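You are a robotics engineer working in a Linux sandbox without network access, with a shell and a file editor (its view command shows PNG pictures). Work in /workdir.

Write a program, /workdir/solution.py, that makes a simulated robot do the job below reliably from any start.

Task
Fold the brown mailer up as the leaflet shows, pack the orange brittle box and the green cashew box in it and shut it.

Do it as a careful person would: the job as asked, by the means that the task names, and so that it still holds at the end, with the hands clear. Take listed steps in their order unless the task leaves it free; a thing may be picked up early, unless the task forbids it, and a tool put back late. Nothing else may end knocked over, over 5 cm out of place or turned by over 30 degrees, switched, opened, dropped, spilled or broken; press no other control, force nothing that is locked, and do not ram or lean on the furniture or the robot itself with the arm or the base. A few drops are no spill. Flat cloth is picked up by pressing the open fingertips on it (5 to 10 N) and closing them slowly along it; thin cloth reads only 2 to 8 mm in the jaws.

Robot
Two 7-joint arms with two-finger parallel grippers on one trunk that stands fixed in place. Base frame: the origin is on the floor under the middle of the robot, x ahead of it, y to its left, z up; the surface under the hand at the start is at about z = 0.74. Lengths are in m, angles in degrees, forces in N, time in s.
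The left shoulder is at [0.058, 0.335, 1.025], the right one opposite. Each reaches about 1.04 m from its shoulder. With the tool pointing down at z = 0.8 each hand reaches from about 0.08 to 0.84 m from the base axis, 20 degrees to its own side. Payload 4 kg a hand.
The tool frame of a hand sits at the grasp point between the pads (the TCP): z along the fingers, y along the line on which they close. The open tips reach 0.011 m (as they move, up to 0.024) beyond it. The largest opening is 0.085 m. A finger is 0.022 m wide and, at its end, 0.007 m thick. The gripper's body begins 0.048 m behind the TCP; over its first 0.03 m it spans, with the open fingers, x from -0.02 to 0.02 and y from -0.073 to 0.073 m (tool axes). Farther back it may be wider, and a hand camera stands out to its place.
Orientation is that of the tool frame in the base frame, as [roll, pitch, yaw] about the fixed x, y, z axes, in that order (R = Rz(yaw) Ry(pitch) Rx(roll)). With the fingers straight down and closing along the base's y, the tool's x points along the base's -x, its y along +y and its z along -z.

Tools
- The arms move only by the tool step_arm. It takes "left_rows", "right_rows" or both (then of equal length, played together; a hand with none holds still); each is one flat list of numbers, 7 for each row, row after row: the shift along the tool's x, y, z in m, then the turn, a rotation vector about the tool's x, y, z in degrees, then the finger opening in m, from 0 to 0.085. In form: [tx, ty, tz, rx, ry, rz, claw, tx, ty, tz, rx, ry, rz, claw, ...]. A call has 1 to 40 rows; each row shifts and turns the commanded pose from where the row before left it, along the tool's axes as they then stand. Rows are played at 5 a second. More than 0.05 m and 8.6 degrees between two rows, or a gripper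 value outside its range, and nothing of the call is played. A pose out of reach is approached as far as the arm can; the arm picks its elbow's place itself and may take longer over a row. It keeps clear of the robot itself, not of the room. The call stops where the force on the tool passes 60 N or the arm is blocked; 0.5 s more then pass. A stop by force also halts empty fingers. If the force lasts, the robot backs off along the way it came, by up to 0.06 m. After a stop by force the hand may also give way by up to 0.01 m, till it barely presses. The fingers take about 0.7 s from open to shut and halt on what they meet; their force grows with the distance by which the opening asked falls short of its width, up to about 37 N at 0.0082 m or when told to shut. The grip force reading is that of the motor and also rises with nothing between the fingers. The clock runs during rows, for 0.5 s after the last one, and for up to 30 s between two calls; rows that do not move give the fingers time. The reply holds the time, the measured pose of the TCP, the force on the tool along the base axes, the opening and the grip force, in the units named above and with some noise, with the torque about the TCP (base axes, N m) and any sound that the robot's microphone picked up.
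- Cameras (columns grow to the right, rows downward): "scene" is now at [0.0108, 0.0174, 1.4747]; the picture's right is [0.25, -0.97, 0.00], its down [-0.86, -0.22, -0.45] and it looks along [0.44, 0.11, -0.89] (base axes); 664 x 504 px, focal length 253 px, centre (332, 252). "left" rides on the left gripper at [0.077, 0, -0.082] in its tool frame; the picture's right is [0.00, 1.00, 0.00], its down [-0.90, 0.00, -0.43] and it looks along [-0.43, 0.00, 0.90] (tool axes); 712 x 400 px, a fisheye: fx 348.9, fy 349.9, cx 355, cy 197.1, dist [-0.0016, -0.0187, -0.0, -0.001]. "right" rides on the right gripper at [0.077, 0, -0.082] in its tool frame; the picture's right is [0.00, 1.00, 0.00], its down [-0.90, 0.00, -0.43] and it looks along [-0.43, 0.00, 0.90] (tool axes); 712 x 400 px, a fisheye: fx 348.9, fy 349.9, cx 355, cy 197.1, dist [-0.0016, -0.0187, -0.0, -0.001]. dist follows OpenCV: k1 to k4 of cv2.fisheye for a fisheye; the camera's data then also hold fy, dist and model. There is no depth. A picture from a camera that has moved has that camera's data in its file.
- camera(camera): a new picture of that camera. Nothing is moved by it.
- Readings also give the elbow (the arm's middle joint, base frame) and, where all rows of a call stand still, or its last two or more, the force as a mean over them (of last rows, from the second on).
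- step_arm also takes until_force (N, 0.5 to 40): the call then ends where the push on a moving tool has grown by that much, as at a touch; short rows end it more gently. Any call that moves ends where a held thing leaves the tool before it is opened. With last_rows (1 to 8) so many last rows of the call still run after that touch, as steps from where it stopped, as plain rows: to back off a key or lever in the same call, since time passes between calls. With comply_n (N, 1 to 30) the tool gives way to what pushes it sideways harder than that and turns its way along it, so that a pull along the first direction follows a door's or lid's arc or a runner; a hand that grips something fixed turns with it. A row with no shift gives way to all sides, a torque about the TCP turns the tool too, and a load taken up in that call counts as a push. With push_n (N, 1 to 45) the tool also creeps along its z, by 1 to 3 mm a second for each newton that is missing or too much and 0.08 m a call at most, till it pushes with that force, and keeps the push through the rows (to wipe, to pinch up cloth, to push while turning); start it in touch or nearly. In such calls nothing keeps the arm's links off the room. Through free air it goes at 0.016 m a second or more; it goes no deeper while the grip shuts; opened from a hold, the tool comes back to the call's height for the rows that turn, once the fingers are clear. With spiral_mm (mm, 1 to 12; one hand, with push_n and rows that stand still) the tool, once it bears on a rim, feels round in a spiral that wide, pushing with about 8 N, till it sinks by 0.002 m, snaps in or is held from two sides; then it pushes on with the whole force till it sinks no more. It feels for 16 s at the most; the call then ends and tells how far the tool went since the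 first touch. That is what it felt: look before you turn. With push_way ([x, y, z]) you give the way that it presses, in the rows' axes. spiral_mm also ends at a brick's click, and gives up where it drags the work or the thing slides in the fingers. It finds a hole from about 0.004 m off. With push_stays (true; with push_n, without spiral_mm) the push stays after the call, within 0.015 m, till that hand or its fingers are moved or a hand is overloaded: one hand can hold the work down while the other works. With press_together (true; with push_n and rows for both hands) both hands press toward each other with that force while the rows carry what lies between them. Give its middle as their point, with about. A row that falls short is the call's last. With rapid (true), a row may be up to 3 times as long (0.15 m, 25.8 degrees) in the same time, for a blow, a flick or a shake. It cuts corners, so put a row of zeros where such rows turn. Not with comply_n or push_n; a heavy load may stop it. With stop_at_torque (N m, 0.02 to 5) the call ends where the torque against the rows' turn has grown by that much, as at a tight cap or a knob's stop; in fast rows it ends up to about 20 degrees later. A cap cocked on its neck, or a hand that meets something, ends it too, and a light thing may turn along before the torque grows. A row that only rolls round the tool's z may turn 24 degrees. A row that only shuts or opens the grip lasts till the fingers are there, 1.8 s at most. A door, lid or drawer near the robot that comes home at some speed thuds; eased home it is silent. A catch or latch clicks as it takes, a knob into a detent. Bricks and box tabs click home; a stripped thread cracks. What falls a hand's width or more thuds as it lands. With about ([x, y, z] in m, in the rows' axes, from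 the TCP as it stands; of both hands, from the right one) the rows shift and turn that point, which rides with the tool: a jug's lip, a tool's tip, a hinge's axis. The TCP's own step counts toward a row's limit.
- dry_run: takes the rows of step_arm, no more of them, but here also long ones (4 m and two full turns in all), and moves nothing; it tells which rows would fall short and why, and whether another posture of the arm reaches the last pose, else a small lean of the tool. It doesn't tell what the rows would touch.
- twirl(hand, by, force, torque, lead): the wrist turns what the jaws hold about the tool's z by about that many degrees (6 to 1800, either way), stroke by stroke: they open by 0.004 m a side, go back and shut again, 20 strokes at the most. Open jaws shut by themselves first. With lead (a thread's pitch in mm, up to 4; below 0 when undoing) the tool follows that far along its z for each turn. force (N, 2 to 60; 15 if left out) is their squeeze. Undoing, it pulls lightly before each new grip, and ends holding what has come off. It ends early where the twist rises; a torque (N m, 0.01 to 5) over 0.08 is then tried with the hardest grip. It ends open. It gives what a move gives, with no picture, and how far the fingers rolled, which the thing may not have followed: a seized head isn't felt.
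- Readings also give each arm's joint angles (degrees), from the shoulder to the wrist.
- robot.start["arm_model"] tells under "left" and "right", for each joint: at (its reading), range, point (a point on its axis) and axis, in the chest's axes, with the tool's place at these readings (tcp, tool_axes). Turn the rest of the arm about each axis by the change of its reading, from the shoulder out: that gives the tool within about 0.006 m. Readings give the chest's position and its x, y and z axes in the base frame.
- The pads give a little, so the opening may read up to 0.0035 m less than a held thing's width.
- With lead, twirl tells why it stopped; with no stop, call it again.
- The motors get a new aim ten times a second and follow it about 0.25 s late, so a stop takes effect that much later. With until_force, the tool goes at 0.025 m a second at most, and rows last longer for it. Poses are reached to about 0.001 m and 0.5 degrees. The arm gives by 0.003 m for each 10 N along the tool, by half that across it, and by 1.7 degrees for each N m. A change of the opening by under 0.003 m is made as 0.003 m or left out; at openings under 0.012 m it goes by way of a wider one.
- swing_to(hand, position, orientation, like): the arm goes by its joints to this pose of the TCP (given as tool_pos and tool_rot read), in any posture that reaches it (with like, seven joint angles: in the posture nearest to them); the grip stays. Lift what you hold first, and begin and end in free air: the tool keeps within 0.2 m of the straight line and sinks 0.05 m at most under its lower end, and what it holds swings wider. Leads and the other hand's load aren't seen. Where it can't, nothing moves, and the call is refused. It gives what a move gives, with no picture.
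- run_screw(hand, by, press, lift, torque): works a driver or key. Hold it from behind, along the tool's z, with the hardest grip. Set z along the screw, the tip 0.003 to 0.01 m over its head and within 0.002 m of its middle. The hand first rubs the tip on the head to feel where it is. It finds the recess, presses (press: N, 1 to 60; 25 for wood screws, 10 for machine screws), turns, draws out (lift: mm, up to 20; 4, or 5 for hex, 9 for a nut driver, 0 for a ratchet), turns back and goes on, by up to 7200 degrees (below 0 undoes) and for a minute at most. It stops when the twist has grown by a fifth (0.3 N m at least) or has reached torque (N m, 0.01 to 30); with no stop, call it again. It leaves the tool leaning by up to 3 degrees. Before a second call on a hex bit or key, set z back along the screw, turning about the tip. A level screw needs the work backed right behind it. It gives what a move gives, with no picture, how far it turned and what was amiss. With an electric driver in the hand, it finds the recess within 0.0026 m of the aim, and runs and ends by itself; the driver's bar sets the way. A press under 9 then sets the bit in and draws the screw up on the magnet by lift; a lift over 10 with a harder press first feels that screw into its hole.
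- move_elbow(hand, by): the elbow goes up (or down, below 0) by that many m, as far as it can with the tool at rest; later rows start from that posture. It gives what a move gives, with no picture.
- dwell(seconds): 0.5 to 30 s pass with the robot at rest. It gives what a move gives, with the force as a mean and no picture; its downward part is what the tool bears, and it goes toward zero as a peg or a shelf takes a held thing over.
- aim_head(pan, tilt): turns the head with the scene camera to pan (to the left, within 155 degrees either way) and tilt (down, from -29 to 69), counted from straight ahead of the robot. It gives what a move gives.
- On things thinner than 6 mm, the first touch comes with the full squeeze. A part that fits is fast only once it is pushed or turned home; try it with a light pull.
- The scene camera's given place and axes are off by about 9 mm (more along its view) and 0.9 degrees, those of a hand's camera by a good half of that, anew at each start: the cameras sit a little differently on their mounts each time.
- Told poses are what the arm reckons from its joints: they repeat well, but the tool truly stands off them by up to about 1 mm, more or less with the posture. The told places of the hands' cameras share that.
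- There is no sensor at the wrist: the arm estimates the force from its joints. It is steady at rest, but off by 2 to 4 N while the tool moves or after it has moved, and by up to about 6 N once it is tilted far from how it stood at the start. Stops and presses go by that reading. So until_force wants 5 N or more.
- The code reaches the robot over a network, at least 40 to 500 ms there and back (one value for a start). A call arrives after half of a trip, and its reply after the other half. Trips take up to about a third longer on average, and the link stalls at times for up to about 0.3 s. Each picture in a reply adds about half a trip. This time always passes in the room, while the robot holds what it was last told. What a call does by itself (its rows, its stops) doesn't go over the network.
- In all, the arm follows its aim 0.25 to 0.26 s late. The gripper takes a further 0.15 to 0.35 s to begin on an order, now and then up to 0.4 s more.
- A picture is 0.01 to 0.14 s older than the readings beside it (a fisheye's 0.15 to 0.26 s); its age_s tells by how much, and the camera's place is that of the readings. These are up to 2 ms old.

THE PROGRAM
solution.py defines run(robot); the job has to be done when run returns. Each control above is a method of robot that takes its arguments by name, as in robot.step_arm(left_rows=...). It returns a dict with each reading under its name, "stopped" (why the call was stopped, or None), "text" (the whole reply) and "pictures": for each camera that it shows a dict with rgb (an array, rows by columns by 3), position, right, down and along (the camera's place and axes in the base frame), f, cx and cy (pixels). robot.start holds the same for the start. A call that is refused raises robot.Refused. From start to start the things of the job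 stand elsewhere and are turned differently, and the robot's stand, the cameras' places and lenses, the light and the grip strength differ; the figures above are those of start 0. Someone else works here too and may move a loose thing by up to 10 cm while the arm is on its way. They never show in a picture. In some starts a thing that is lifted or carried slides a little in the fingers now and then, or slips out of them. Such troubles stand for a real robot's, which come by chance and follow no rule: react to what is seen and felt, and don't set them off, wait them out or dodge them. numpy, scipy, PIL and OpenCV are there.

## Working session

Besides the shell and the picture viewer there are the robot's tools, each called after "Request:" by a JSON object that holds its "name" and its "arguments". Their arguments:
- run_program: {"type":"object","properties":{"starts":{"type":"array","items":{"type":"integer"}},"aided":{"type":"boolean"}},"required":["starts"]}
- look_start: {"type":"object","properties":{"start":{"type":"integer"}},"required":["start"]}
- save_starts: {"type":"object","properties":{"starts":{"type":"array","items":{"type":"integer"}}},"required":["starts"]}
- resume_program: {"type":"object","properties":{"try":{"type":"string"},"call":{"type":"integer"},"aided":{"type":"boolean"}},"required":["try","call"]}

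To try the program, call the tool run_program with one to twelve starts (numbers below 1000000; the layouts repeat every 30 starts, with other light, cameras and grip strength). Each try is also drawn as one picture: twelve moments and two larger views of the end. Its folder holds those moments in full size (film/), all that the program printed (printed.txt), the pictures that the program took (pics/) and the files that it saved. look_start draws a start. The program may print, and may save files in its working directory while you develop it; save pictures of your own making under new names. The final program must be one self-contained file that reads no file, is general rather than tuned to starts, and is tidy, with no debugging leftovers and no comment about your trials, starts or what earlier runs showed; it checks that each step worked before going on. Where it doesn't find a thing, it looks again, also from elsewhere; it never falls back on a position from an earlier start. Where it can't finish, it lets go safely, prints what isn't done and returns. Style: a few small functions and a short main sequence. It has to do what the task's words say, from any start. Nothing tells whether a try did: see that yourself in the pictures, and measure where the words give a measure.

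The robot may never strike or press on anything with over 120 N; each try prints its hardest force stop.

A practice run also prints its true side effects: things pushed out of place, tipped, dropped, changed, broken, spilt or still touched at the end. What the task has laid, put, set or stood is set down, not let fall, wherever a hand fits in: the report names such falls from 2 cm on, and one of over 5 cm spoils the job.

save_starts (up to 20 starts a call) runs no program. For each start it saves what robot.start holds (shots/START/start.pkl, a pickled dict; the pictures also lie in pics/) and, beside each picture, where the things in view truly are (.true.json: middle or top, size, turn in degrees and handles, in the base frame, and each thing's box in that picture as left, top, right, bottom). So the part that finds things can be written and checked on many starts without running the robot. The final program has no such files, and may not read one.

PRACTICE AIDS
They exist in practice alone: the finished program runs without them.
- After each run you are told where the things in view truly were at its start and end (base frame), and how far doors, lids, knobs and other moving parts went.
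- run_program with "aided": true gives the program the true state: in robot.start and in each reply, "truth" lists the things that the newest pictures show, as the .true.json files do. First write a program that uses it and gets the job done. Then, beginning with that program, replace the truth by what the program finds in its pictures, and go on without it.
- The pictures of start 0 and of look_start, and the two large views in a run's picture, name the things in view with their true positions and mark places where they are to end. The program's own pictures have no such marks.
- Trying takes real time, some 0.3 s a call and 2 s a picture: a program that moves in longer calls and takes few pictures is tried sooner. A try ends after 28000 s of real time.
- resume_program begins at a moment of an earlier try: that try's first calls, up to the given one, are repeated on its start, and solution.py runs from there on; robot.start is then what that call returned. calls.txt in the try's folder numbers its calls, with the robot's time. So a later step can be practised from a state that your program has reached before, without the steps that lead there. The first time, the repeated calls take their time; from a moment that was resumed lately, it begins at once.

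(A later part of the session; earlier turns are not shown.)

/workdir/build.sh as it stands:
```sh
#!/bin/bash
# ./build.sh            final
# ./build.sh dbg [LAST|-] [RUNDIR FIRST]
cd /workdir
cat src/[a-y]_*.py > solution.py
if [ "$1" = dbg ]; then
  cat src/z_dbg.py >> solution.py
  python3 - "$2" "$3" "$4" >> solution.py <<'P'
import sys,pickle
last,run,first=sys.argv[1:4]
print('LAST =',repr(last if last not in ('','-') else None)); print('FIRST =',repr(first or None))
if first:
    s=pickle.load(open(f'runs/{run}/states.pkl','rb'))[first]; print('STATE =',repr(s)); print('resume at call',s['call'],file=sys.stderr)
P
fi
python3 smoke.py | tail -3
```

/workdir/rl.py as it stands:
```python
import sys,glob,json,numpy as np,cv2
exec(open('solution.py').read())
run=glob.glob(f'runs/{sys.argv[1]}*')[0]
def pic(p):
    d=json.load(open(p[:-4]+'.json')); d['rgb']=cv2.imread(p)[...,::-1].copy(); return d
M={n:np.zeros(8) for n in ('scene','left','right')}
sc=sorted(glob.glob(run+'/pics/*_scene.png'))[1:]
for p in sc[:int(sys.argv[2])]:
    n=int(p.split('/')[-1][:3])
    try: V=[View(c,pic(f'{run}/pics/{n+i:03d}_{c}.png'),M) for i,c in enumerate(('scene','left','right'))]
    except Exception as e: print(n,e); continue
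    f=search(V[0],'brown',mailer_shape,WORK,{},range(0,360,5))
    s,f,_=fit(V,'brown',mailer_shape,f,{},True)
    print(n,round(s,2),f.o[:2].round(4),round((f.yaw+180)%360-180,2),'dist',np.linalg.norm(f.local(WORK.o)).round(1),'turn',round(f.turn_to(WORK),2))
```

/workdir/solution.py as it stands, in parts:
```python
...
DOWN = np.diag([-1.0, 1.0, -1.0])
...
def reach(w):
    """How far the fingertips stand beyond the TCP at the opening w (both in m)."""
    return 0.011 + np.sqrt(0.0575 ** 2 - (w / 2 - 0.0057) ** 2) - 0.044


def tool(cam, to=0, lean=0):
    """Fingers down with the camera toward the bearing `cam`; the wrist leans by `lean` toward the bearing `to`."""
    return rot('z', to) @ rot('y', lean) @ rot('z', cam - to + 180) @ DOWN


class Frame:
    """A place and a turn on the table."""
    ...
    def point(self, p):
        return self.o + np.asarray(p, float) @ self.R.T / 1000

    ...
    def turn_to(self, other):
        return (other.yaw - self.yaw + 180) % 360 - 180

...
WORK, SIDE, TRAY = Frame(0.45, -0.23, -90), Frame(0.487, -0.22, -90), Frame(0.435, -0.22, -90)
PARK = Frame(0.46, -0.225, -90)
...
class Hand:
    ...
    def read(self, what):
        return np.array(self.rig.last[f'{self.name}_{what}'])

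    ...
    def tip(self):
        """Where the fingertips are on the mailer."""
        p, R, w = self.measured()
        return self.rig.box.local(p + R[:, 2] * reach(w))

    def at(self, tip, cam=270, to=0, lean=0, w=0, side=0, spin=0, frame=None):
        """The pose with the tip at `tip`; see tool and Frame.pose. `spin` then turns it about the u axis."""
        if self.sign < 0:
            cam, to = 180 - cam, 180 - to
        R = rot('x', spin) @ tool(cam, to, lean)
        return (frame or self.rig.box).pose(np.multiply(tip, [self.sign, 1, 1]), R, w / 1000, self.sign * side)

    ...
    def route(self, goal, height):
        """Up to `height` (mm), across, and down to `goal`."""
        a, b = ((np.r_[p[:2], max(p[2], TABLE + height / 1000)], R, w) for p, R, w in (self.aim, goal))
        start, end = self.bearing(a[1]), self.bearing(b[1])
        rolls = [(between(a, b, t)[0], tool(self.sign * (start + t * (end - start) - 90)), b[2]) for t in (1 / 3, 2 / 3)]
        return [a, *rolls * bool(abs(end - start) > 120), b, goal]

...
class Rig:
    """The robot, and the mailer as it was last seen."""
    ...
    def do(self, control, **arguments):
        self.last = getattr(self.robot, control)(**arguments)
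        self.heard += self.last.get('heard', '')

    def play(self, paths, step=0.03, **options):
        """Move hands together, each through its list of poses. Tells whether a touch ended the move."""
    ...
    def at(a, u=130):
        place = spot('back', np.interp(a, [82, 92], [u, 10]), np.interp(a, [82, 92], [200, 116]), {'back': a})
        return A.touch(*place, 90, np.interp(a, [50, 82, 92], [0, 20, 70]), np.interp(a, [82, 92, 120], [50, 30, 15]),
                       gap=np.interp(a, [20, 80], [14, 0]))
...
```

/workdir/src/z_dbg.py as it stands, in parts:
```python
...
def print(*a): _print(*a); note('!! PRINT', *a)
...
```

```bash
cd /workdir && python3 rl.py 076_start173 15 2>&1 | tail -20; python3 mkstate.py 076_start173 'right side wall' 219 102 103 104 106 107
```

```text
7 0.95 [ 0.4235 -0.135 ] 162.06 dist 98.6 turn 107.94
14 0.97 [ 0.5024 -0.1669] 162.65 dist 82.1 turn 107.35
21 0.96 [ 0.4984 -0.1608] -175.11 dist 84.5 turn 85.11
28 0.92 [ 0.4786 -0.1547] -152.77 dist 80.5 turn 62.77
35 0.93 [ 0.4495 -0.2165] -119.18 dist 13.5 turn 29.18
42 0.97 [ 0.465  -0.2323] -98.66 dist 15.2 turn 8.66
49 0.97 [ 0.4618 -0.2298] -94.65 dist 11.8 turn 4.65
56 0.97 [ 0.4616 -0.2298] -94.59 dist 11.6 turn 4.59
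63 0.97 [ 0.4616 -0.2296] -94.57 dist 11.6 turn 4.57
70 0.97 [ 0.4616 -0.2298] -94.47 dist 11.6 turn 4.47
77 0.97 [ 0.461  -0.2299] -94.4 dist 11.0 turn 4.4
84 0.97 [ 0.4611 -0.2297] -94.26 dist 11.1 turn 4.26
91 0.97 [ 0.461  -0.2298] -94.26 dist 11.0 turn 4.26
98 0.97 [ 0.4609 -0.2298] -94.21 dist 10.9 turn 4.21
102 0.97 [ 0.4609 -0.2298] -94.21 dist 10.9 turn 4.21Traceback (most recent call last):
  File "/workdir/mkstate.py", line 8, in <module>
    V=views(cal); f=search(V[0],'brown',mailer_shape,WORK,{},range(0,360,5))
  File "/workdir/mkstate.py", line 6, in views
    def views(calls): return [View(pic(run,c).split('_')[-1][:-4],cam.load(pic(run,c)),M) for c in calls]
                                   ~~~^^^^^^^
  File "<string>", line 7, in pic
ValueError: 102 is not in list
```

```bash
cd /workdir && head -20 replay.py; cat rl.py; for r in 070_start113 069_start143 067_start113; do echo $r; python3 rl.py $r 15 2>&1 | tail -15; done; history | tail -1; ls runs | grep -E "start(23|53|83|113|143|173)$"
```

```text
"""replay.py RUN [index ...]: redo recorded fits offline; with indices, draw them."""
import sys,glob,pickle,cam
S={}; exec(''.join(open(f).read() for f in sorted(glob.glob('src/[a-y]_*.py'))),S); globals().update({k:v for k,v in S.items() if not k.startswith('__')})
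def pic(run,call):
    calls=[int(l.split()[0]) for l in open(run+'/calls.txt') if l.split()[-1]=='camera']
    pics=sorted(glob.glob(run+'/pics/*.png'),key=lambda p:int(p.split('/')[-1].split('_')[0]))
    return pics[calls.index(call)-len(calls)]
def load(run,rec):
    M={k:v.copy() for k,v in rec['mounts'].items()}
    return [View(n,cam.load(pic(run,c)),M) for c,n in zip(rec['calls'],rec['names'])]
def draw(views,colour,shape,frame,angles):
    ims=[]
    for v in views:
        im=v.data['rgb'][:,:,::-1].copy(); im[v.clear==0]=im[v.clear==0]//2+np.uint8([60,0,0])
        n,p,nr=v.outline(shape(frame,angles)); o=v.edges(colour,p,nr,3)
        for q,x in zip(p,o): cv2.circle(im,tuple(np.round(q).astype(int)),1,(0,255,0) if abs(x)<2 else (0,0,255),-1)
        ims.append(cv2.copyMakeBorder(im[:400],0,0,0,712-im.shape[1],0))
    ims+=[ims[0]*0]*(-len(ims)%3)
    return np.vstack([np.hstack(ims[i:i+3]) for i in range(0,len(ims),3)])
if __name__=='__main__':
import sys,glob,json,numpy as np,cv2
exec(open('solution.py').read())
run=glob.glob(f'runs/{sys.argv[1]}*')[0]
def pic(p):
    d=json.load(open(p[:-4]+'.json')); d['rgb']=cv2.imread(p)[...,::-1].copy(); return d
M={n:np.zeros(8) for n in ('scene','left','right')}
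sc=sorted(glob.glob(run+'/pics/*_scene.png'))[1:]
for p in sc[:int(sys.argv[2])]:
    n=int(p.split('/')[-1][:3])
    try: V=[View(c,pic(f'{run}/pics/{n+i:03d}_{c}.png'),M) for i,c in enumerate(('scene','left','right'))]
    except Exception as e: print(n,e); continue
    f=search(V[0],'brown',mailer_shape,WORK,{},range(0,360,5))
    s,f,_=fit(V,'brown',mailer_shape,f,{},True)
    print(n,round(s,2),f.o[:2].round(4),round((f.yaw+180)%360-180,2),'dist',np.linalg.norm(f.local(WORK.o)).round(1),'turn',round(f.turn_to(WORK),2))
070_start113
7 0.95 [ 0.4312 -0.1367] 161.89 dist 95.2 turn 108.11
14 0.97 [ 0.4994 -0.1657] 162.7 dist 81.1 turn 107.3
21 0.96 [ 0.4941 -0.1673] -173.81 dist 76.7 turn 83.81
28 0.93 [ 0.4738 -0.1628] -151.92 dist 71.3 turn 61.92
36 0.95 [ 0.4469 -0.2191] -118.01 dist 11.4 turn 28.01
43 0.96 [ 0.4614 -0.2363] -97.52 dist 13.1 turn 7.52
50 0.96 [ 0.4576 -0.2307] -92.72 dist 7.6 turn 2.72
57 0.97 [ 0.4571 -0.2306] -92.6 dist 7.1 turn 2.6
64 0.96 [ 0.4564 -0.2304] -92.46 dist 6.4 turn 2.46
68 0.96 [ 0.4564 -0.2305] -92.45 dist 6.5 turn 2.45
77 0.96 [ 0.4565 -0.2306] -92.46 dist 6.6 turn 2.46
96 0.7 [ 0.4524 -0.2305] -92.81 dist 2.5 turn 2.81
112 0.66 [ 0.4574 -0.2327] -92.61 dist 7.9 turn 2.61
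129 0.55 [ 0.4639 -0.2355] -92.9 dist 14.9 turn 2.9
142 0.21 [ 0.5347 -0.2452] -112.45 dist 86.0 turn 22.45
069_start143
7 0.95 [ 0.4222 -0.1374] 161.78 dist 96.7 turn 108.22
14 0.97 [ 0.4913 -0.1629] 161.89 dist 78.8 turn 108.11
21 0.96 [ 0.4869 -0.1661] -176.25 dist 73.7 turn 86.25
28 0.93 [ 0.4707 -0.1634] -155.35 dist 69.8 turn 65.35
35 0.92 [ 0.4445 -0.2088] -123.79 dist 21.9 turn 33.79
42 0.95 [ 0.4613 -0.2313] -99.01 dist 11.4 turn 9.01
49 0.95 [ 0.4592 -0.2304] -94.21 dist 9.2 turn 4.21
56 0.95 [ 0.4586 -0.23  ] -93.56 dist 8.6 turn 3.56
63 0.95 [ 0.4585 -0.23  ] -93.52 dist 8.5 turn 3.52
70 0.95 [ 0.4582 -0.2297] -93.35 dist 8.2 turn 3.35
77 0.96 [ 0.458  -0.2295] -93.25 dist 8.0 turn 3.25
84 0.95 [ 0.4572 -0.2299] -92.95 dist 7.2 turn 2.95
91 0.96 [ 0.4569 -0.2297] -92.8 dist 6.9 turn 2.8
98 0.95 [ 0.4565 -0.2297] -92.68 dist 6.5 turn 2.68
105 0.95 [ 0.4562 -0.2298] -92.4 dist 6.2 turn 2.4
067_start113
7 0.95 [ 0.4311 -0.1366] 161.89 dist 95.3 turn 108.11
14 0.97 [ 0.4944 -0.163 ] 162.47 dist 80.4 turn 107.53
21 0.96 [ 0.4912 -0.1678] -174.61 dist 74.6 turn 84.61
28 0.93 [ 0.4751 -0.164 ] -153.99 dist 70.7 turn 63.99
35 0.93 [ 0.4507 -0.215 ] -123.14 dist 15.0 turn 33.14
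42 0.96 [ 0.4637 -0.235 ] -100.92 dist 14.5 turn 10.92
49 0.95 [ 0.4618 -0.2319] -95.02 dist 12.0 turn 5.02
56 0.96 [ 0.4616 -0.2315] -94.77 dist 11.7 turn 4.77
63 0.96 [ 0.4609 -0.231 ] -94.57 dist 10.9 turn 4.57
70 0.96 [ 0.4607 -0.2306] -94.29 dist 10.7 turn 4.29
77 0.96 [ 0.4599 -0.2303] -94.09 dist 9.9 turn 4.09
84 0.96 [ 0.4597 -0.2299] -93.87 dist 9.7 turn 3.87
91 0.96 [ 0.4595 -0.23  ] -93.69 dist 9.5 turn 3.69
98 0.97 [ 0.4593 -0.23  ] -93.6 dist 9.3 turn 3.6
105 0.96 [ 0.4589 -0.2299] -93.5 dist 8.9 turn 3.5
062_start23
065_start23
067_start113
069_start143
070_start113
076_start173
```

```bash
cd /workdir && grep camera runs/076_start173/calls.txt | awk '{printf "%s ", $1}'; echo; ls runs/076_start173/pics/*.png | xargs -n1 basename | tr '\n' ' '; echo; sed -n 1,16p runs/076_start173/calls.txt; sed -n 45,62p runs/076_start173/calls.txt
```

```text
6 7 8 12 13 14 18 19 20 24 25 26 30 31 32 36 37 38 42 43 44 48 49 50 54 55 56 60 61 62 66 67 68 72 73 74 78 79 80 84 85 86 88 89 90 92 93 95 96 97 110 111 112 122 123 124 138 139 140 150 151 152 156 157 158 167 168 169 183 184 185 199 200 201 206 207 208 217 218 219 246 247 248 250 251 252 254 255 256 
000_left.png 000_right.png 000_scene.png 007_scene.png 008_left.png 009_right.png 014_scene.png 015_left.png 016_right.png 021_scene.png 022_left.png 023_right.png 028_scene.png 029_left.png 030_right.png 035_scene.png 036_left.png 037_right.png 042_scene.png 043_left.png 044_right.png 049_scene.png 050_left.png 051_right.png 056_scene.png 057_left.png 058_right.png 063_scene.png 064_left.png 065_right.png 070_scene.png 071_left.png 072_right.png 077_scene.png 078_left.png 079_right.png 084_scene.png 085_left.png 086_right.png 091_scene.png 092_left.png 093_right.png 098_scene.png 099_left.png 100_right.png 102_scene.png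 103_left.png 104_right.png 106_left.png 107_right.png 110_scene.png 111_left.png 112_right.png 128_scene.png 129_left.png 130_right.png 144_scene.png 145_left.png 146_right.png 162_scene.png 163_left.png 164_right.png 176_scene.png 177_left.png 178_right.png 182_scene.png 183_left.png 184_right.png 195_scene.png 196_left.png 197_right.png 213_scene.png 214_left.png 215_right.png 231_scene.png 232_left.png 233_right.png 238_scene.png 239_left.png 240_right.png 249_scene.png 250_left.png 251_right.png 280_scene.png 281_left.png 282_right.png 284_scene.png 285_left.png 286_right.png 288_scene.png 289_left.png 290_right.png 
1 1.5 s step_arm
2 2.9 s swing_to
3 4.5 s swing_to
4 5.8 s aim_head
5 8.8 s step_arm
6 8.9 s camera
7 9.1 s camera
8 9.3 s camera
9 12.3 s step_arm
10 17.5 s step_arm
11 19.5 s step_arm
12 19.6 s camera
13 19.9 s camera
14 20.1 s camera
15 23.0 s step_arm
16 27.4 s step_arm
45 70.0 s step_arm
46 73.1 s step_arm
47 74.7 s step_arm
48 74.8 s camera
49 75.0 s camera
50 75.2 s camera
51 78.1 s step_arm
52 81.1 s step_arm
53 82.7 s step_arm
54 82.8 s camera
55 83.0 s camera
56 83.2 s camera
57 85.9 s step_arm
58 88.9 s step_arm
59 90.5 s step_arm
60 90.6 s camera
61 90.8 s camera
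62 91.0 s camera
```

```bash
cd /workdir && python3 mkstate.py 076_start173 'right side wall' 219 88 89 90 92 93
cat > exp_drag.py <<'E'


def run(robot):
    np.set_printoptions(suppress=True, precision=1)
    rig = Rig(robot)
    for h in rig.hands:
        h.aim = h.at((185,-50,140),270,0,10,frame=PARK)
    rig.box = box = Frame(0.4616, -0.2298, -94.59)
    def truth():
        r = robot.camera(camera='scene')
        return [(t['centre'], t['yaw']) for t in r['truth'] if t['name'] == 'brown mailer'], [(t['name'][13:], t['centre']) for t in r['truth'] if t['name'][13:] in ('left outer wall', 'right outer wall', 'lid')]
    def say(tag):
        rig.do('dwell', seconds=0.6)
        print(tag, *[f"{h.name} tip {h.tip()} f {h.read('force')} m {h.read('moment')}" for h in rig.hands], truth())
    place = WORK
    middle, turn = np.array([0, 65, 0]), rig.box.turn_to(place)
    shift = place.point([0, 65, 0]) - box.point(middle)
    pair = [(-148, 0), (148, 0)]
    def fingers(t, z):
        frame = Frame(*(box.point(middle) + t * shift)[:2], box.yaw + t * turn)
        return {hand: (frame.point([*p, z] - middle) - R[:, 2] * reach(0), R, 0.0)
                for hand, p, R in zip(rig.hands, pair, (tool(180, 90, 8), DOWN))}
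    rig.play({hand: hand.route(pose, 120) for hand, pose in fingers(0, 20).items()}, step=0.045)
    say('above')
    for t, z in [(0, 4), (0, 1), (0, -2), (0.3, -2), (0.6, -2), (0.9, -2), (1.2, -2), (1.2, -5), (1.5, -5), (1.8, -5), (1.8, 20)]:
        rig.play({hand: [pose] for hand, pose in fingers(t, z).items()}, step=0.015)
        say(f't{t} z{z}')
E
cat src/[a-y]_*.py exp_drag.py > solution.py
```

```text
0.97867601761393 [ 0.45877366 -0.22933319  0.74      ] 265.59429593008895 {'scene': array([ 1.66366617, -6.2503373 ,  8.84277885,  0.25306236, -0.64826472,
       -0.65736375, -0.09665447,  0.03203916]), 'left': array([ 0.84854002, -4.0270272 ,  7.68379248,  0.37063065,  0.06256905,
        0.01138314, -0.03122384,  0.30031827]), 'right': array([ 3.56211364, -0.56958837, -7.46483902,  0.17937696,  0.05586071,
       -0.29089585,  0.12792728, -0.33236882])}
0.9899285649993754 [ 0.49164255 -0.22058895  0.74      ] 269.641354808199 {'back': 71, 'right back ear': 89, 'front': 77, 'right front ear': 88, 'left back ear': 90, 'left front ear': 88, 'right outer': 33, 'right inner': 25}
```

Request:
{"name": "resume_program", "arguments": {"try": "076_start173", "call": 50, "aided": true}}

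```text
start 173: the program ran to its end; ended at 103 s after 36 calls; force stops 0; side effects: none; picture: runs/077_start173/film.png
truly, at the start (base frame, m): brown mailer middle [0.422, -0.135, 0.741], turned 162.0 degrees; orange brittle box middle [0.416, 0.129, 0.749], turned -28.0 degrees; brown mailer inside top [0.421, -0.139, 0.743], turned 162.0 degrees; green cashew box middle [0.499, 0.299, 0.75], turned -126.0 degrees; brown mailer left outer wall middle [0.551, -0.177, 0.741], turned to 0.0 degrees (shut 90.0, open 0.0); brown mailer left back ear middle [0.515, -0.261, 0.741], turned to 0.0 degrees (shut 90.0, open 0.0); leaflet middle [0.684, 0.27, 0.873], turned -90.0 degrees; brown mailer left wall top middle [0.584, -0.187, 0.741], turned to 0.0 degrees (shut 90.0, open 0.0); brown mailer back wall middle [0.393, -0.223, 0.741], turned to -0.0 degrees (shut 90.0, open 0.0); brown mailer left inner wall middle [0.616, -0.198, 0.741], turned to 0.0 degrees (shut 90.0, open 0.0); brown mailer left front ear middle [0.572, -0.087, 0.741], turned to -0.0 degrees (shut 90.0, open 0.0); brown mailer left lid wing middle [0.474, -0.347, 0.741], turned to 0.0 degrees (shut 90.0, open 0.0); brown mailer front wall middle [0.451, -0.047, 0.741], turned to 0.0 degrees (shut 90.0, open 0.0); brown mailer lid middle [0.365, -0.31, 0.741], turned to -0.0 degrees (shut 90.0, open 0.0); brown mailer right back ear middle [0.273, -0.182, 0.741], turned to 0.0 degrees (shut 90.0, open 0.0); brown mailer right outer wall middle [0.294, -0.093, 0.741], turned to -0.0 degrees (shut 90.0, open 0.0)
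truly, at the end (base frame, m): brown mailer middle [0.458, -0.229, 0.742], turned -94.0 degrees; orange brittle box middle [0.416, 0.129, 0.749], turned -28.0 degrees; brown mailer inside top [0.462, -0.229, 0.743], turned -94.0 degrees; green cashew box middle [0.499, 0.299, 0.75], turned -126.0 degrees; brown mailer right outer wall middle [0.448, -0.364, 0.742], turned to -0.0 degrees (shut 90.0, open 0.0); brown mailer right wall top middle [0.445, -0.398, 0.742], turned to 0.8 degrees (shut 90.0, open 0.0); brown mailer left outer wall middle [0.468, -0.094, 0.742], turned to -0.0 degrees (shut 90.0, open 0.0); brown mailer left wall top middle [0.471, -0.06, 0.742], turned to 0.5 degrees (shut 90.0, open 0.0); brown mailer right inner wall middle [0.443, -0.433, 0.742], turned to -0.0 degrees (shut 90.0, open 0.0); brown mailer left front ear middle [0.376, -0.095, 0.742], turned to 0.1 degrees (shut 90.0, open 0.0); brown mailer left inner wall middle [0.474, -0.026, 0.742], turned to 0.0 degrees (shut 90.0, open 0.0); brown mailer right back ear middle [0.54, -0.363, 0.742], turned to 0.3 degrees (shut 90.0, open 0.0); brown mailer right front ear middle [0.357, -0.349, 0.742], turned to 0.1 degrees (shut 90.0, open 0.0); brown mailer left back ear middle [0.559, -0.109, 0.742], turned to 0.3 degrees (shut 90.0, open 0.0); brown mailer front wall middle [0.366, -0.222, 0.742], turned to 0.2 degrees (shut 90.0, open 0.0); brown mailer back wall middle [0.551, -0.236, 0.742], turned to -0.0 degrees (shut 90.0, open 0.0)
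truly, parts that move: brown mailer left outer wall turns from 90 (shut) to 0 (open) degrees: 0 at the start, 0 to 0.1 on the way, -0 at the end; brown mailer left back ear turns from 90 (shut) to 0 (open) degrees: 0 at the start, 0 to 0.3 on the way, 0.3 at the end; brown mailer left wall top turns from 90 (shut) to 0 (open) degrees: 0 at the start, 0 to 0.5 on the way, 0.5 at the end; brown mailer back wall turns from 90 (shut) to 0 (open) degrees: -0 at the start, -0.1 to -0 on the way, -0 at the end; brown mailer left inner wall turns from 90 (shut) to 0 (open) degrees: 0 at the start, 0 to 0 on the way, 0 at the end; brown mailer left front ear turns from 90 (shut) to 0 (open) degrees: -0 at the start, -0 to 0.1 on the way, 0.1 at the end; brown mailer left lid wing turns from 90 (shut) to 0 (open) degrees: 0 at the start, 0 to 0.4 on the way, 0.4 at the end; brown mailer front wall turns from 90 (shut) to 0 (open) degrees: 0 at the start, 0 to 0.2 on the way, 0.2 at the end
741]), ('left outer wall', [0.47, -0.095, 0.741])])
t0 z-2 left tip [-147.8    0.4    2.5] f [0.8 0.3 7.5] m [0.1 0.  0.2] right tip [147.8   0.9   2.6] f [-3.3  2.5 13.9] m [-0.4 -0.2  0. ] ([([0.459, -0.229, 0.741], -95.0)], [('right outer wall', [0.448, -0.364, 0.741]), ('left outer wall', [0.47, -0.095, 0.741])])
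t0.3 z-2 left tip [-147.8   -4.4    2.7] f [ 5.8 -1.   5.8] m [0.2 0.1 0.1] right tip [147.8   0.9   2.6] f [-3.4  2.5 14. ] m [-0.4 -0.2  0. ] ([([0.459, -0.229, 0.741], -95.0)], [('right outer wall', [0.448, -0.364, 0.741]), ('left outer wall', [0.47, -0.095, 0.741])])
t0.6 z-2 left tip [-147.3  -11.     2.4] f [ 6.1 -0.7  5.1] m [0.3 0.1 0.1] right tip [147.8   0.8   2.6] f [-3.5  2.4 14. ] m [-0.4 -0.2  0. ] ([([0.459, -0.229, 0.741], -95.0)], [('right outer wall', [0.448, -0.364, 0.741]), ('left outer wall', [0.47, -0.095, 0.741])])
t0.9 z-2 left tip [-146.8  -18.2    2.7] f [7.  0.2 4.5] m [0.2 0.3 0. ] right tip [147.8   0.8   2.6] f [-3.5  2.4 13.9] m [-0.4 -0.2  0.1] ([([0.459, -0.229, 0.741], -95.0)], [('right outer wall', [0.448, -0.364, 0.741]), ('left outer wall', [0.47, -0.095, 0.741])])
t1.2 z-2 left tip [-146.1  -24.5    2.6] f [ 7.  -1.2  5.2] m [ 0.2  0.3 -0.1] right tip [147.7   0.9   2.6] f [-3.4  2.4 13.9] m [-0.4 -0.2  0.1] ([([0.459, -0.229, 0.741], -95.0)], [('right outer wall', [0.448, -0.364, 0.741]), ('left outer wall', [0.47, -0.095, 0.741])])
t1.2 z-5 left tip [-146.1  -24.6    2.5] f [6.2 0.9 8.6] m [ 0.2  0.3 -0.1] right tip [147.8   0.9   2.4] f [-4.9  3.6 20.9] m [-0.4 -0.2  0.1] ([([0.459, -0.229, 0.741], -95.0)], [('right outer wall', [0.448, -0.364, 0.741]), ('left outer wall', [0.47, -0.095, 0.741])])
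t1.5 z-5 left tip [-145.7  -29.4    2.4] f [9.  0.2 9.5] m [ 0.3  0.1 -0.1] right tip [147.8   1.    2.4] f [-4.9  3.6 21. ] m [-0.4 -0.2  0.1] ([([0.459, -0.229, 0.741], -95.0)], [('right outer wall', [0.448, -0.364, 0.741]), ('left outer wall', [0.47, -0.095, 0.741])])
t1.8 z-5 left tip [-144.2  -36.5    2.4] f [ 9.5 -1.   9.3] m [ 0.3  0.2 -0. ] right tip [147.7   1.    2.4] f [-5.1  2.3 21.4] m [-0.4 -0.2  0.1] ([([0.459, -0.229, 0.741], -95.0)], [('right outer wall', [0.448, -0.364, 0.741]), ('left outer wall', [0.469, -0.095, 0.741])])
t1.8 z20 left tip [-144.5  -42.1   20.7] f [ 2.5 -1.3 -0.9] m [0.1 0.1 0. ] right tip [148.1   1.4  19.7] f [-1.8  2.4 -1.4] m [-0.3 -0.3 -0.1] ([([0.458, -0.229, 0.742], -94.0)], [('right outer wall', [0.448, -0.364, 0.742]), ('left outer wall', [0.468, -0.094, 0.742])])
```

```bash
cd /workdir && ./build.sh dbg 'left side lifted' 076_start173 'right side wall'
```

```text
smoke ok 17resume at call 219
```

Request:
{"name": "resume_program", "arguments": {"try": "076_start173", "call": 219, "aided": true}}

```text
start 173: the program ran to its end; ended at 513 s after 22 calls; force stops 1, the hardest at 60 N; side effects: none; picture: runs/078_start173/film.png
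truly, at the start (base frame, m): brown mailer middle [0.422, -0.135, 0.741], turned 162.0 degrees; orange brittle box middle [0.416, 0.129, 0.749], turned -28.0 degrees; brown mailer inside top [0.421, -0.139, 0.743], turned 162.0 degrees; green cashew box middle [0.499, 0.299, 0.75], turned -126.0 degrees; brown mailer left outer wall middle [0.551, -0.177, 0.741], turned to 0.0 degrees (shut 90.0, open 0.0); brown mailer left back ear middle [0.515, -0.261, 0.741], turned to 0.0 degrees (shut 90.0, open 0.0); leaflet middle [0.684, 0.27, 0.873], turned -90.0 degrees; brown mailer left wall top middle [0.584, -0.187, 0.741], turned to 0.0 degrees (shut 90.0, open 0.0); brown mailer back wall middle [0.393, -0.223, 0.741], turned to -0.0 degrees (shut 90.0, open 0.0); brown mailer left inner wall middle [0.616, -0.198, 0.741], turned to 0.0 degrees (shut 90.0, open 0.0); brown mailer left front ear middle [0.572, -0.087, 0.741], turned to -0.0 degrees (shut 90.0, open 0.0); brown mailer left lid wing middle [0.474, -0.347, 0.741], turned to 0.0 degrees (shut 90.0, open 0.0); brown mailer front wall middle [0.451, -0.047, 0.741], turned to 0.0 degrees (shut 90.0, open 0.0); brown mailer lid middle [0.365, -0.31, 0.741], turned to -0.0 degrees (shut 90.0, open 0.0); brown mailer right back ear middle [0.273, -0.182, 0.741], turned to 0.0 degrees (shut 90.0, open 0.0); brown mailer right outer wall middle [0.294, -0.093, 0.741], turned to -0.0 degrees (shut 90.0, open 0.0)
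truly, at the end (base frame, m): brown mailer middle [0.493, -0.22, 0.741], turned -90.0 degrees; orange brittle box middle [0.416, 0.129, 0.749], turned -28.0 degrees; brown mailer inside top [0.497, -0.22, 0.743], turned -90.0 degrees; green cashew box middle [0.499, 0.299, 0.75], turned -126.0 degrees; brown mailer right wall top middle [0.494, -0.321, 0.805], turned to 86.8 degrees (shut 90.0, open 0.0); brown mailer left front ear middle [0.458, -0.119, 0.772], turned to 86.4 degrees (shut 90.0, open 0.0); brown mailer left lid wing middle [0.56, -0.104, 0.865], turned to -0.0 degrees (shut 90.0, open 0.0); brown mailer right lid wing middle [0.561, -0.335, 0.865], turned to 1.0 degrees (shut 90.0, open 0.0); brown mailer right outer wall middle [0.494, -0.324, 0.773], turned to 89.6 degrees (shut 90.0, open 0.0); brown mailer right inner wall middle [0.494, -0.317, 0.774], turned to 92.6 degrees (shut 90.0, open 0.0); brown mailer left inner wall middle [0.492, -0.016, 0.742], turned to -0.0 degrees (shut 90.0, open 0.0); brown mailer left wall top middle [0.492, -0.05, 0.742], turned to 0.7 degrees (shut 90.0, open 0.0); brown mailer left outer wall middle [0.492, -0.085, 0.742], turned to 0.1 degrees (shut 90.0, open 0.0); brown mailer left back ear middle [0.528, -0.118, 0.773], turned to 85.5 degrees (shut 90.0, open 0.0); brown mailer right back ear middle [0.529, -0.32, 0.773], turned to 89.5 degrees (shut 90.0, open 0.0); brown mailer front wall middle [0.431, -0.221, 0.773], turned to 88.9 degrees (shut 90.0, open 0.0)
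truly, parts that move: brown mailer left outer wall turns from 90 (shut) to 0 (open) degrees: 0 at the start, 0 to 1 on the way, 0.1 at the end; brown mailer left back ear turns from 90 (shut) to 0 (open) degrees: 0 at the start, -6.8 to 148.2 on the way, 85.5 at the end; brown mailer left wall top turns from 90 (shut) to 0 (open) degrees: 0 at the start, 0 to 0.8 on the way, 0.7 at the end; brown mailer back wall turns from 90 (shut) to 0 (open) degrees: -0 at the start, -0 to 139.1 on the way, 84.1 at the end; brown mailer left inner wall turns from 90 (shut) to 0 (open) degrees: 0 at the start, 0 to 0 on the way, -0 at the end; brown mailer left front ear turns from 90 (shut) to 0 (open) degrees: -0 at the start, -6.8 to 151.5 on the way, 86.4 at the end; brown mailer left lid wing turns from 90 (shut) to 0 (open) degrees: 0 at the start, 0 to 0.4 on the way, -0 at the end; brown mailer front wall turns from 90 (shut) to 0 (open) degrees: 0 at the start, 0 to 138.1 on the way, 88.9 at the end
```

```bash
cd /workdir && cat runs/078_start173/log.txt | cut -c1-330; cat runs/078_start173/calls.txt | tail -24 | awk '{printf "%s:%s ", $1,$2}'; echo; ls runs/076_start173/film; sed -n 1,12p seg.py
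```

```text
== right side wall (resume at call 219, t=449.1)
220 pinch_ears L-99,0,78 w85 f0,1,0 R190,-80,139 f-1,-2,-2 e7 | M0,-1 y0.2 B=71 F=78 lbe=88 lfe=89 rbe=87 rfe=90 ri=20 ro=34 rt=3
221 pinch_ears L-99,1,63 w87 f1,2,8 R190,-80,139 f-1,-2,-2 e6 | M0,-1 y0.2 B=76 F=81
222 pinch_ears L-97,-1,57 w55 f-1,-2,14 R190,-81,139 f-1,-2,-2 e7 | M2,2 y-0.2 B=85 F=92
223 lean_in L-97,-1,57 w55 f-1,-2,13 R215,-48,135 f-2,-1,-2 e7 | M2,2 y-0.2
224 lean_in L-97,-1,57 w55 f-1,-2,13 R234,-24,132 f-1,-4,1 e7 | M2,2 y-0.2
225 lean_in L-97,-1,57 w55 f-1,-3,13 R255,-0,129 f-1,-2,-0 e7 | M2,2 y-0.2
226 roll_side L-97,-1,57 w55 f-0,-2,13 R255,-0,7 f-2,-1,-1 e7 | M2,2 y-0.2
227 roll_side L-97,-1,57 w55 f-0,-2,13 R124,-0,112 w75 f-4,-1,-0 e7 | M2,2 y-0.2 ri=30 ro=89 rt=7
228 roll_side L-97,-2,57 w55 f-1,-3,13 R103,-1,36 w76 f-3,-0,2 e7 | M2,2 y-0.2 rbe=90 ri=116 rt=18
229 roll_side L-97,-1,57 w55 f-0,-3,12 R91,30,27 w33 f1,1,1 e7 | M2,3 y0.2 ri=135 rt=15
230 roll_side L-97,-2,57 w55 f0,-3,12 R101,30,22 w13 f-1,-0,2 e7 | M2,3 y0.2 ri=126 rt=49
231 roll_side L-97,-2,57 w55 f0,-3,12 R102,31,13 w10 f9,-5,44 e6 | M2,3 y0.2 ri=111 rt=68
232 seat_side L-97,-2,57 w55 f0,-2,12 R100,30,12 w14 f13,-5,46 e6 | M2,3 y0.2
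233 seat_side L-97,-2,57 w55 f0,-2,12 R102,30,12 w11 f11,-6,44 e7 | M1,3 y0.1
234 fold_side L-99,-16,87 w52 f1,2,0 R101,30,12 w10 f-1,-1,5 STOP stopped in row 2 (left hand): the held thing left the tool; the commanded pose is now the measured one e7 | M0,3 y0.3 lfe=86
235 fold_side L-100,-15,90 w52 f1,1,-0 R100,32,12 w10 f7,-3,42 e7 | M0,3 y0.9
236 seat_side L-100,-16,90 w52 f2,1,0 R98,33,11 w14 f6,-3,41 <heard: click, click> e7 | M-1,3 y0.4 F=89 ri=94 rt=87
237 fold_side L-100,-15,90 w52 f1,1,0 R100,30,90 w40 f-2,-1,-3 e7 | M-1,1 y0.3
238 park L-180,-83,140 f1,3,1 R191,-81,138 f-3,0,-1 e23 | M-1,1 y0.7
    fit brown [239, 240, 241] share 1.00 err 0,0 y-0.1 B=87/84 rbe=89/90 F=87/89 rfe=87/90 lbe=89/86 lfe=88/86 ro=89/90 ri=89/93 rt=91/87 0.3s
    fit brown [239, 240, 241] share 1.00 err -0,1 y-0.1 B=87/84 rbe=89/90 F=87/89 rfe=87/90 lbe=89/86 lfe=88/86 ro=89/90 ri=61/93 rt=55/87 0.4s
    fit brown [239, 240, 241] share 0.78 err 0,1 y-0.1 B=87/84 rbe=88/90 F=78/89 rfe=88/90 lbe=88/86 lfe=88/86 ro=33/90 ri=25/93 rt=0/87 0.3s
END {'ri': 93, 'rt': 87, 'lfe': 86, 'rfe': 90, 'ro': 90, 'lt': 1, 'li': 0, 'lo': 0, 'lbe': 86, 'rbe': 90, 'lw': 0, 'rw': 1, 'F': 89, 'B': 84, 'LID': -1}
218:448.9 219:449.1 220:452.4 221:454.2 222:477.8 223:478.6 224:479.4 225:480.3 226:482.1 227:486.1 228:489.8 229:492.8 230:495.5 231:498.1 232:499.7 233:501.9 234:503.5 235:504.3 236:507.4 237:509.6 238:512.8 239:512.9 240:513.2 241:513.4 
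00_0s.png
01_40s.png
02_67s.png
03_99s.png
04_132s.png
05_187s.png
06_265s.png
07_324s.png
08_371s.png
09_428s.png
10_501s.png
11_541s.png
import sys,glob
for a in sys.argv[1:]:
    run=glob.glob(f'runs/{a}')[0]
    L=[l.split() for l in open(run+'/calls.txt')]
    segs=[];cur=[];t=0
    for l in L:
        n,tt,name=int(l[0]),float(l[1]),l[3]
        if name=='camera':
            if cur: segs.append(cur); cur=[]
        else: cur.append((n,name,tt-t,l[4:]))
        t=tt
    print('==',a)
```

```bash
cd /workdir && cat > peek2.py <<'E'
import numpy as np
def run(robot):
    seen = {}
    for c in ('scene', 'left', 'right'):
        r = robot.camera(camera=c)
        for t in r.get('truth') or []:
            if 'now' in t: seen[t['name'][13:]] = t['now']
            elif t['name'] == 'brown mailer': seen['M'] = (t['centre'], t['yaw'], t.get('tilt'))
    print(seen)
    print({k: np.round(v, 4).tolist() for k, v in robot.start.items() if k.endswith(('pos', 'force', 'width', 'rot'))}, robot.start.get('stopped'), robot.start.get('heard'))
E
cp peek2.py solution.py
```

```text
(no output)
```

Request:
{"name": "resume_program", "arguments": {"try": "076_start173", "call": 243, "aided": true}}

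```text
start 173: the program ran to its end; ended at 519 s after 3 calls; force stops 0; side effects: order box right roll is still touched; picture: runs/079_start173/film.png
truly, at the start (base frame, m): brown mailer middle [0.422, -0.135, 0.741], turned 162.0 degrees; orange brittle box middle [0.416, 0.129, 0.749], turned -28.0 degrees; brown mailer inside top [0.421, -0.139, 0.743], turned 162.0 degrees; green cashew box middle [0.499, 0.299, 0.75], turned -126.0 degrees; brown mailer left outer wall middle [0.551, -0.177, 0.741], turned to 0.0 degrees (shut 90.0, open 0.0); brown mailer left back ear middle [0.515, -0.261, 0.741], turned to 0.0 degrees (shut 90.0, open 0.0); leaflet middle [0.684, 0.27, 0.873], turned -90.0 degrees; brown mailer left wall top middle [0.584, -0.187, 0.741], turned to 0.0 degrees (shut 90.0, open 0.0); brown mailer back wall middle [0.393, -0.223, 0.741], turned to -0.0 degrees (shut 90.0, open 0.0); brown mailer left inner wall middle [0.616, -0.198, 0.741], turned to 0.0 degrees (shut 90.0, open 0.0); brown mailer left front ear middle [0.572, -0.087, 0.741], turned to -0.0 degrees (shut 90.0, open 0.0); brown mailer left lid wing middle [0.474, -0.347, 0.741], turned to 0.0 degrees (shut 90.0, open 0.0); brown mailer front wall middle [0.451, -0.047, 0.741], turned to 0.0 degrees (shut 90.0, open 0.0); brown mailer lid middle [0.365, -0.31, 0.741], turned to -0.0 degrees (shut 90.0, open 0.0); brown mailer right back ear middle [0.273, -0.182, 0.741], turned to 0.0 degrees (shut 90.0, open 0.0); brown mailer right outer wall middle [0.294, -0.093, 0.741], turned to -0.0 degrees (shut 90.0, open 0.0)
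truly, at the end (base frame, m): brown mailer middle [0.506, -0.218, 0.741], turned -90.0 degrees; orange brittle box middle [0.416, 0.129, 0.749], turned -28.0 degrees; brown mailer inside top [0.51, -0.218, 0.743], turned -90.0 degrees; green cashew box middle [0.499, 0.299, 0.75], turned -126.0 degrees; brown mailer right outer wall middle [0.506, -0.321, 0.773], turned to 89.9 degrees (shut 90.0, open 0.0); brown mailer right inner wall middle [0.506, -0.314, 0.776], turned to 109.1 degrees (shut 90.0, open 0.0); brown mailer right wall top middle [0.506, -0.318, 0.806], turned to 69.7 degrees (shut 90.0, open 0.0); brown mailer right front ear middle [0.473, -0.318, 0.771], turned to 89.6 degrees (shut 90.0, open 0.0); brown mailer left front ear middle [0.472, -0.117, 0.771], turned to 87.6 degrees (shut 90.0, open 0.0); brown mailer left lid wing middle [0.564, -0.102, 0.865], turned to 0.0 degrees (shut 90.0, open 0.0); brown mailer left back ear middle [0.538, -0.116, 0.771], turned to 87.9 degrees (shut 90.0, open 0.0); brown mailer right lid wing middle [0.566, -0.333, 0.865], turned to -1.4 degrees (shut 90.0, open 0.0); brown mailer back wall middle [0.566, -0.217, 0.773], turned to 91.3 degrees (shut 90.0, open 0.0); brown mailer left outer wall middle [0.505, -0.083, 0.742], turned to 0.1 degrees (shut 90.0, open 0.0); brown mailer front wall middle [0.445, -0.218, 0.773], turned to 91.3 degrees (shut 90.0, open 0.0); brown mailer lid middle [0.565, -0.217, 0.864], turned to -0.5 degrees (shut 90.0, open 0.0)
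truly, parts that move: brown mailer left outer wall turns from 90 (shut) to 0 (open) degrees: 0 at the start, 0 to 1 on the way, 0.1 at the end; brown mailer left back ear turns from 90 (shut) to 0 (open) degrees: 0 at the start, 0 to 89.4 on the way, 87.9 at the end; brown mailer left wall top turns from 90 (shut) to 0 (open) degrees: 0 at the start, 0 to 0.8 on the way, 0.8 at the end; brown mailer back wall turns from 90 (shut) to 0 (open) degrees: -0 at the start, -0 to 91.4 on the way, 91.3 at the end; brown mailer left inner wall turns from 90 (shut) to 0 (open) degrees: 0 at the start, 0 to 0 on the way, -0 at the end; brown mailer left front ear turns from 90 (shut) to 0 (open) degrees: -0 at the start, -0 to 89.7 on the way, 87.6 at the end; brown mailer left lid wing turns from 90 (shut) to 0 (open) degrees: 0 at the start, 0 to 0.3 on the way, 0 at the end; brown mailer front wall turns from 90 (shut) to 0 (open) degrees: 0 at the start, 0 to 92.2 on the way, 91.3 at the end
{'M': ([0.506, -0.218, 0.741], -90.0, 0), 'right outer wall': 89.9, 'right inner wall': 109.1, 'right back ear': 89.6, 'right wall top': 69.7, 'right front ear': 89.6, 'left front ear': 87.6, 'left lid wing': 0.0, 'left back ear': 87.9, 'right lid wing': -1.4, 'back wall': 91.3, 'left outer wall': 0.1, 'front wall': 91.3, 'lid': -0.5}
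{'left_tool_pos': [0.4765, -0.1201, 0.8508], 'left_tool_rot': [180.0, -0.1, -90.3], 'left_force': [2.4, -1.3, -0.4], 'left_mean force': [2.41, -1.38, -0.51], 'left_width': 0.0528, 'left_grasp_force': 0.0, 'right_tool_pos': [0.5113, -0.3179, 0.7728], 'right_tool_rot': [179.4, 32.6, 179.6], 'right_force': [0.3, -2.8, 38.5], 'right_mean force': [0.23, -2.85, 38.42], 'right_width': 0.0144, 'right_grasp_force': 0.1} None None
```

Request:
{"name": "resume_program", "arguments": {"try": "076_start173", "call": 233, "aided": true}}

```text
start 173: the program ran to its end; ended at 496 s after 3 calls; force stops 0; side effects: order box left front ear is still touched; order box left back ear is still touched; order box right side is still touched; order box right roll is still touched; order box right inner is still touched; picture: runs/080_start173/film.png
truly, at the start (base frame, m): brown mailer middle [0.422, -0.135, 0.741], turned 162.0 degrees; orange brittle box middle [0.416, 0.129, 0.749], turned -28.0 degrees; brown mailer inside top [0.421, -0.139, 0.743], turned 162.0 degrees; green cashew box middle [0.499, 0.299, 0.75], turned -126.0 degrees; brown mailer left outer wall middle [0.551, -0.177, 0.741], turned to 0.0 degrees (shut 90.0, open 0.0); brown mailer left back ear middle [0.515, -0.261, 0.741], turned to 0.0 degrees (shut 90.0, open 0.0); leaflet middle [0.684, 0.27, 0.873], turned -90.0 degrees; brown mailer left wall top middle [0.584, -0.187, 0.741], turned to 0.0 degrees (shut 90.0, open 0.0); brown mailer back wall middle [0.393, -0.223, 0.741], turned to -0.0 degrees (shut 90.0, open 0.0); brown mailer left inner wall middle [0.616, -0.198, 0.741], turned to 0.0 degrees (shut 90.0, open 0.0); brown mailer left front ear middle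 [0.572, -0.087, 0.741], turned to -0.0 degrees (shut 90.0, open 0.0); brown mailer left lid wing middle [0.474, -0.347, 0.741], turned to 0.0 degrees (shut 90.0, open 0.0); brown mailer front wall middle [0.451, -0.047, 0.741], turned to 0.0 degrees (shut 90.0, open 0.0); brown mailer lid middle [0.365, -0.31, 0.741], turned to -0.0 degrees (shut 90.0, open 0.0); brown mailer right back ear middle [0.273, -0.182, 0.741], turned to 0.0 degrees (shut 90.0, open 0.0); brown mailer right outer wall middle [0.294, -0.093, 0.741], turned to -0.0 degrees (shut 90.0, open 0.0)
truly, at the end (base frame, m): brown mailer middle [0.506, -0.223, 0.741], turned -91.0 degrees; orange brittle box middle [0.416, 0.129, 0.749], turned -28.0 degrees; brown mailer inside top [0.51, -0.223, 0.743], turned -91.0 degrees; green cashew box middle [0.499, 0.299, 0.75], turned -126.0 degrees; brown mailer right outer wall middle [0.504, -0.326, 0.773], turned to 89.8 degrees (shut 90.0, open 0.0); brown mailer right inner wall middle [0.504, -0.319, 0.776], turned to 108.4 degrees (shut 90.0, open 0.0); brown mailer right back ear middle [0.538, -0.323, 0.771], turned to 89.6 degrees (shut 90.0, open 0.0); brown mailer right wall top middle [0.504, -0.323, 0.806], turned to 71.1 degrees (shut 90.0, open 0.0); brown mailer right front ear middle [0.471, -0.322, 0.771], turned to 89.6 degrees (shut 90.0, open 0.0); brown mailer left front ear middle [0.475, -0.122, 0.771], turned to 89.4 degrees (shut 90.0, open 0.0); brown mailer left back ear middle [0.542, -0.123, 0.771], turned to 88.5 degrees (shut 90.0, open 0.0); brown mailer left outer wall middle [0.509, -0.088, 0.742], turned to 0.6 degrees (shut 90.0, open 0.0); brown mailer left lid wing middle [0.568, -0.108, 0.865], turned to 0.0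 degrees (shut 90.0, open 0.0); brown mailer left wall top middle [0.51, -0.053, 0.742], turned to 0.8 degrees (shut 90.0, open 0.0); brown mailer right lid wing middle [0.564, -0.339, 0.865], turned to -1.5 degrees (shut 90.0, open 0.0); brown mailer back wall middle [0.567, -0.224, 0.773], turned to 91.3 degrees (shut 90.0, open 0.0)
truly, parts that move: brown mailer left outer wall turns from 90 (shut) to 0 (open) degrees: 0 at the start, 0 to 1 on the way, 0.6 at the end; brown mailer left back ear turns from 90 (shut) to 0 (open) degrees: 0 at the start, 0 to 89.4 on the way, 88.5 at the end; brown mailer left wall top turns from 90 (shut) to 0 (open) degrees: 0 at the start, 0 to 0.8 on the way, 0.8 at the end; brown mailer back wall turns from 90 (shut) to 0 (open) degrees: -0 at the start, -0 to 91.4 on the way, 91.3 at the end; brown mailer left inner wall turns from 90 (shut) to 0 (open) degrees: 0 at the start, 0 to 0 on the way, -0 at the end; brown mailer left front ear turns from 90 (shut) to 0 (open) degrees: -0 at the start, -0 to 89.7 on the way, 89.4 at the end; brown mailer left lid wing turns from 90 (shut) to 0 (open) degrees: 0 at the start, 0 to 0.3 on the way, 0 at the end; brown mailer front wall turns from 90 (shut) to 0 (open) degrees: 0 at the start, 0 to 92.2 on the way, 91.6 at the end
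{'M': ([0.506, -0.223, 0.741], -91.0, 0), 'right outer wall': 89.8, 'right inner wall': 108.3, 'right back ear': 89.6, 'right wall top': 71.1, 'right front ear': 89.6, 'left front ear': 89.4, 'left back ear': 88.5, 'left outer wall': 0.6, 'left lid wing': 0.0, 'left wall top': 0.8, 'right lid wing': -1.5, 'back wall': 91.3}
{'left_tool_pos': [0.4925, -0.1219, 0.8121], 'left_tool_rot': [-179.7, 0.2, -90.3], 'left_force': [1.4, -0.5, 6.0], 'left_mean force': [1.55, -0.44, 5.99], 'left_width': 0.0556, 'left_grasp_force': 0.1, 'right_tool_pos': [0.5079, -0.3228, 0.7724], 'right_tool_rot': [-179.0, 32.2, 179.4], 'right_force': [-6.9, -11.3, 42.5], 'right_mean force': [-6.83, -11.2, 42.9], 'right_width': 0.0104, 'right_grasp_force': 12.5} None None
```

Request:
{"name": "resume_program", "arguments": {"try": "076_start173", "call": 244, "aided": true}}

```text
start 173: the program ran to its end; ended at 521 s after 3 calls; force stops 0; side effects: order box right side is still touched; order box right inner is still touched; picture: runs/081_start173/film.png
truly, at the start (base frame, m): brown mailer middle [0.422, -0.135, 0.741], turned 162.0 degrees; orange brittle box middle [0.416, 0.129, 0.749], turned -28.0 degrees; brown mailer inside top [0.421, -0.139, 0.743], turned 162.0 degrees; green cashew box middle [0.499, 0.299, 0.75], turned -126.0 degrees; brown mailer left outer wall middle [0.551, -0.177, 0.741], turned to 0.0 degrees (shut 90.0, open 0.0); brown mailer left back ear middle [0.515, -0.261, 0.741], turned to 0.0 degrees (shut 90.0, open 0.0); leaflet middle [0.684, 0.27, 0.873], turned -90.0 degrees; brown mailer left wall top middle [0.584, -0.187, 0.741], turned to 0.0 degrees (shut 90.0, open 0.0); brown mailer back wall middle [0.393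, -0.223, 0.741], turned to -0.0 degrees (shut 90.0, open 0.0); brown mailer left inner wall middle [0.616, -0.198, 0.741], turned to 0.0 degrees (shut 90.0, open 0.0); brown mailer left front ear middle [0.572, -0.087, 0.741], turned to -0.0 degrees (shut 90.0, open 0.0); brown mailer left lid wing middle [0.474, -0.347, 0.741], turned to 0.0 degrees (shut 90.0, open 0.0); brown mailer front wall middle [0.451, -0.047, 0.741], turned to 0.0 degrees (shut 90.0, open 0.0); brown mailer lid middle [0.365, -0.31, 0.741], turned to -0.0 degrees (shut 90.0, open 0.0); brown mailer right back ear middle [0.273, -0.182, 0.741], turned to 0.0 degrees (shut 90.0, open 0.0); brown mailer right outer wall middle [0.294, -0.093, 0.741], turned to -0.0 degrees (shut 90.0, open 0.0)
truly, at the end (base frame, m): brown mailer middle [0.503, -0.241, 0.776], turned -90.0 degrees; orange brittle box middle [0.416, 0.129, 0.749], turned -28.0 degrees; brown mailer inside top [0.507, -0.241, 0.777], turned -90.0 degrees; green cashew box middle [0.499, 0.299, 0.75], turned -126.0 degrees; brown mailer right inner wall middle [0.503, -0.312, 0.837], turned to 92.0 degrees (shut 90.0, open 0.0); brown mailer right wall top middle [0.503, -0.334, 0.859], turned to 44.2 degrees (shut 90.0, open 0.0); brown mailer right outer wall middle [0.503, -0.34, 0.826], turned to 85.2 degrees (shut 90.0, open 0.0); brown mailer right front ear middle [0.466, -0.334, 0.827], turned to 88.8 degrees (shut 90.0, open 0.0); brown mailer left front ear middle [0.467, -0.135, 0.791], turned to 87.6 degrees (shut 90.0, open 0.0); brown mailer left back ear middle [0.541, -0.136, 0.789], turned to 87.7 degrees (shut 90.0, open 0.0); brown mailer right lid wing middle [0.579, -0.333, 0.916], turned to -1.4 degrees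 (shut 90.0, open 0.0); brown mailer left outer wall middle [0.503, -0.108, 0.753], turned to 2.7 degrees (shut 90.0, open 0.0); brown mailer left lid wing middle [0.58, -0.106, 0.875], turned to 0.0 degrees (shut 90.0, open 0.0); brown mailer back wall middle [0.568, -0.236, 0.806], turned to 84.6 degrees (shut 90.0, open 0.0); brown mailer left wall top middle [0.504, -0.073, 0.749], turned to 1.2 degrees (shut 90.0, open 0.0); brown mailer front wall middle [0.439, -0.235, 0.808], turned to 84.6 degrees (shut 90.0, open 0.0)
truly, parts that move: brown mailer left outer wall turns from 90 (shut) to 0 (open) degrees: 0 at the start, 0 to 2.7 on the way, 2.7 at the end; brown mailer left back ear turns from 90 (shut) to 0 (open) degrees: 0 at the start, 0 to 87.9 on the way, 87.7 at the end; brown mailer left wall top turns from 90 (shut) to 0 (open) degrees: 0 at the start, 0 to 1.2 on the way, 1.2 at the end; brown mailer back wall turns from 90 (shut) to 0 (open) degrees: -0 at the start, -0 to 91.3 on the way, 84.6 at the end; brown mailer left inner wall turns from 90 (shut) to 0 (open) degrees: 0 at the start, 0 to 0 on the way, 0 at the end; brown mailer left front ear turns from 90 (shut) to 0 (open) degrees: -0 at the start, -0 to 87.6 on the way, 87.6 at the end; brown mailer left lid wing turns from 90 (shut) to 0 (open) degrees: 0 at the start, 0 to 0 on the way, 0 at the end; brown mailer front wall turns from 90 (shut) to 0 (open) degrees: 0 at the start, 0 to 91.3 on the way, 84.6 at the end
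{'M': ([0.503, -0.241, 0.776], -90.0, 10), 'right inner wall': 92.0, 'right wall top': 44.2, 'right outer wall': 85.2, 'right back ear': 88.8, 'right front ear': 88.8, 'left front ear': 87.6, 'left back ear': 87.7, 'right lid wing': -1.4, 'left outer wall': 2.7, 'left lid wing': 0.0, 'back wall': 84.6, 'left wall top': 1.2, 'front wall': 84.6}
{'left_tool_pos': [0.4769, -0.1204, 0.8504], 'left_tool_rot': [180.0, -0.1, -90.3], 'left_force': [2.3, -1.3, -0.5], 'left_width': 0.0528, 'left_grasp_force': 0.1, 'right_tool_pos': [0.5079, -0.3215, 0.8485], 'right_tool_rot': [179.8, 33.5, 179.4], 'right_force': [-0.5, 1.4, -1.7], 'right_width': 0.0405, 'right_grasp_force': 0.8} None None
```

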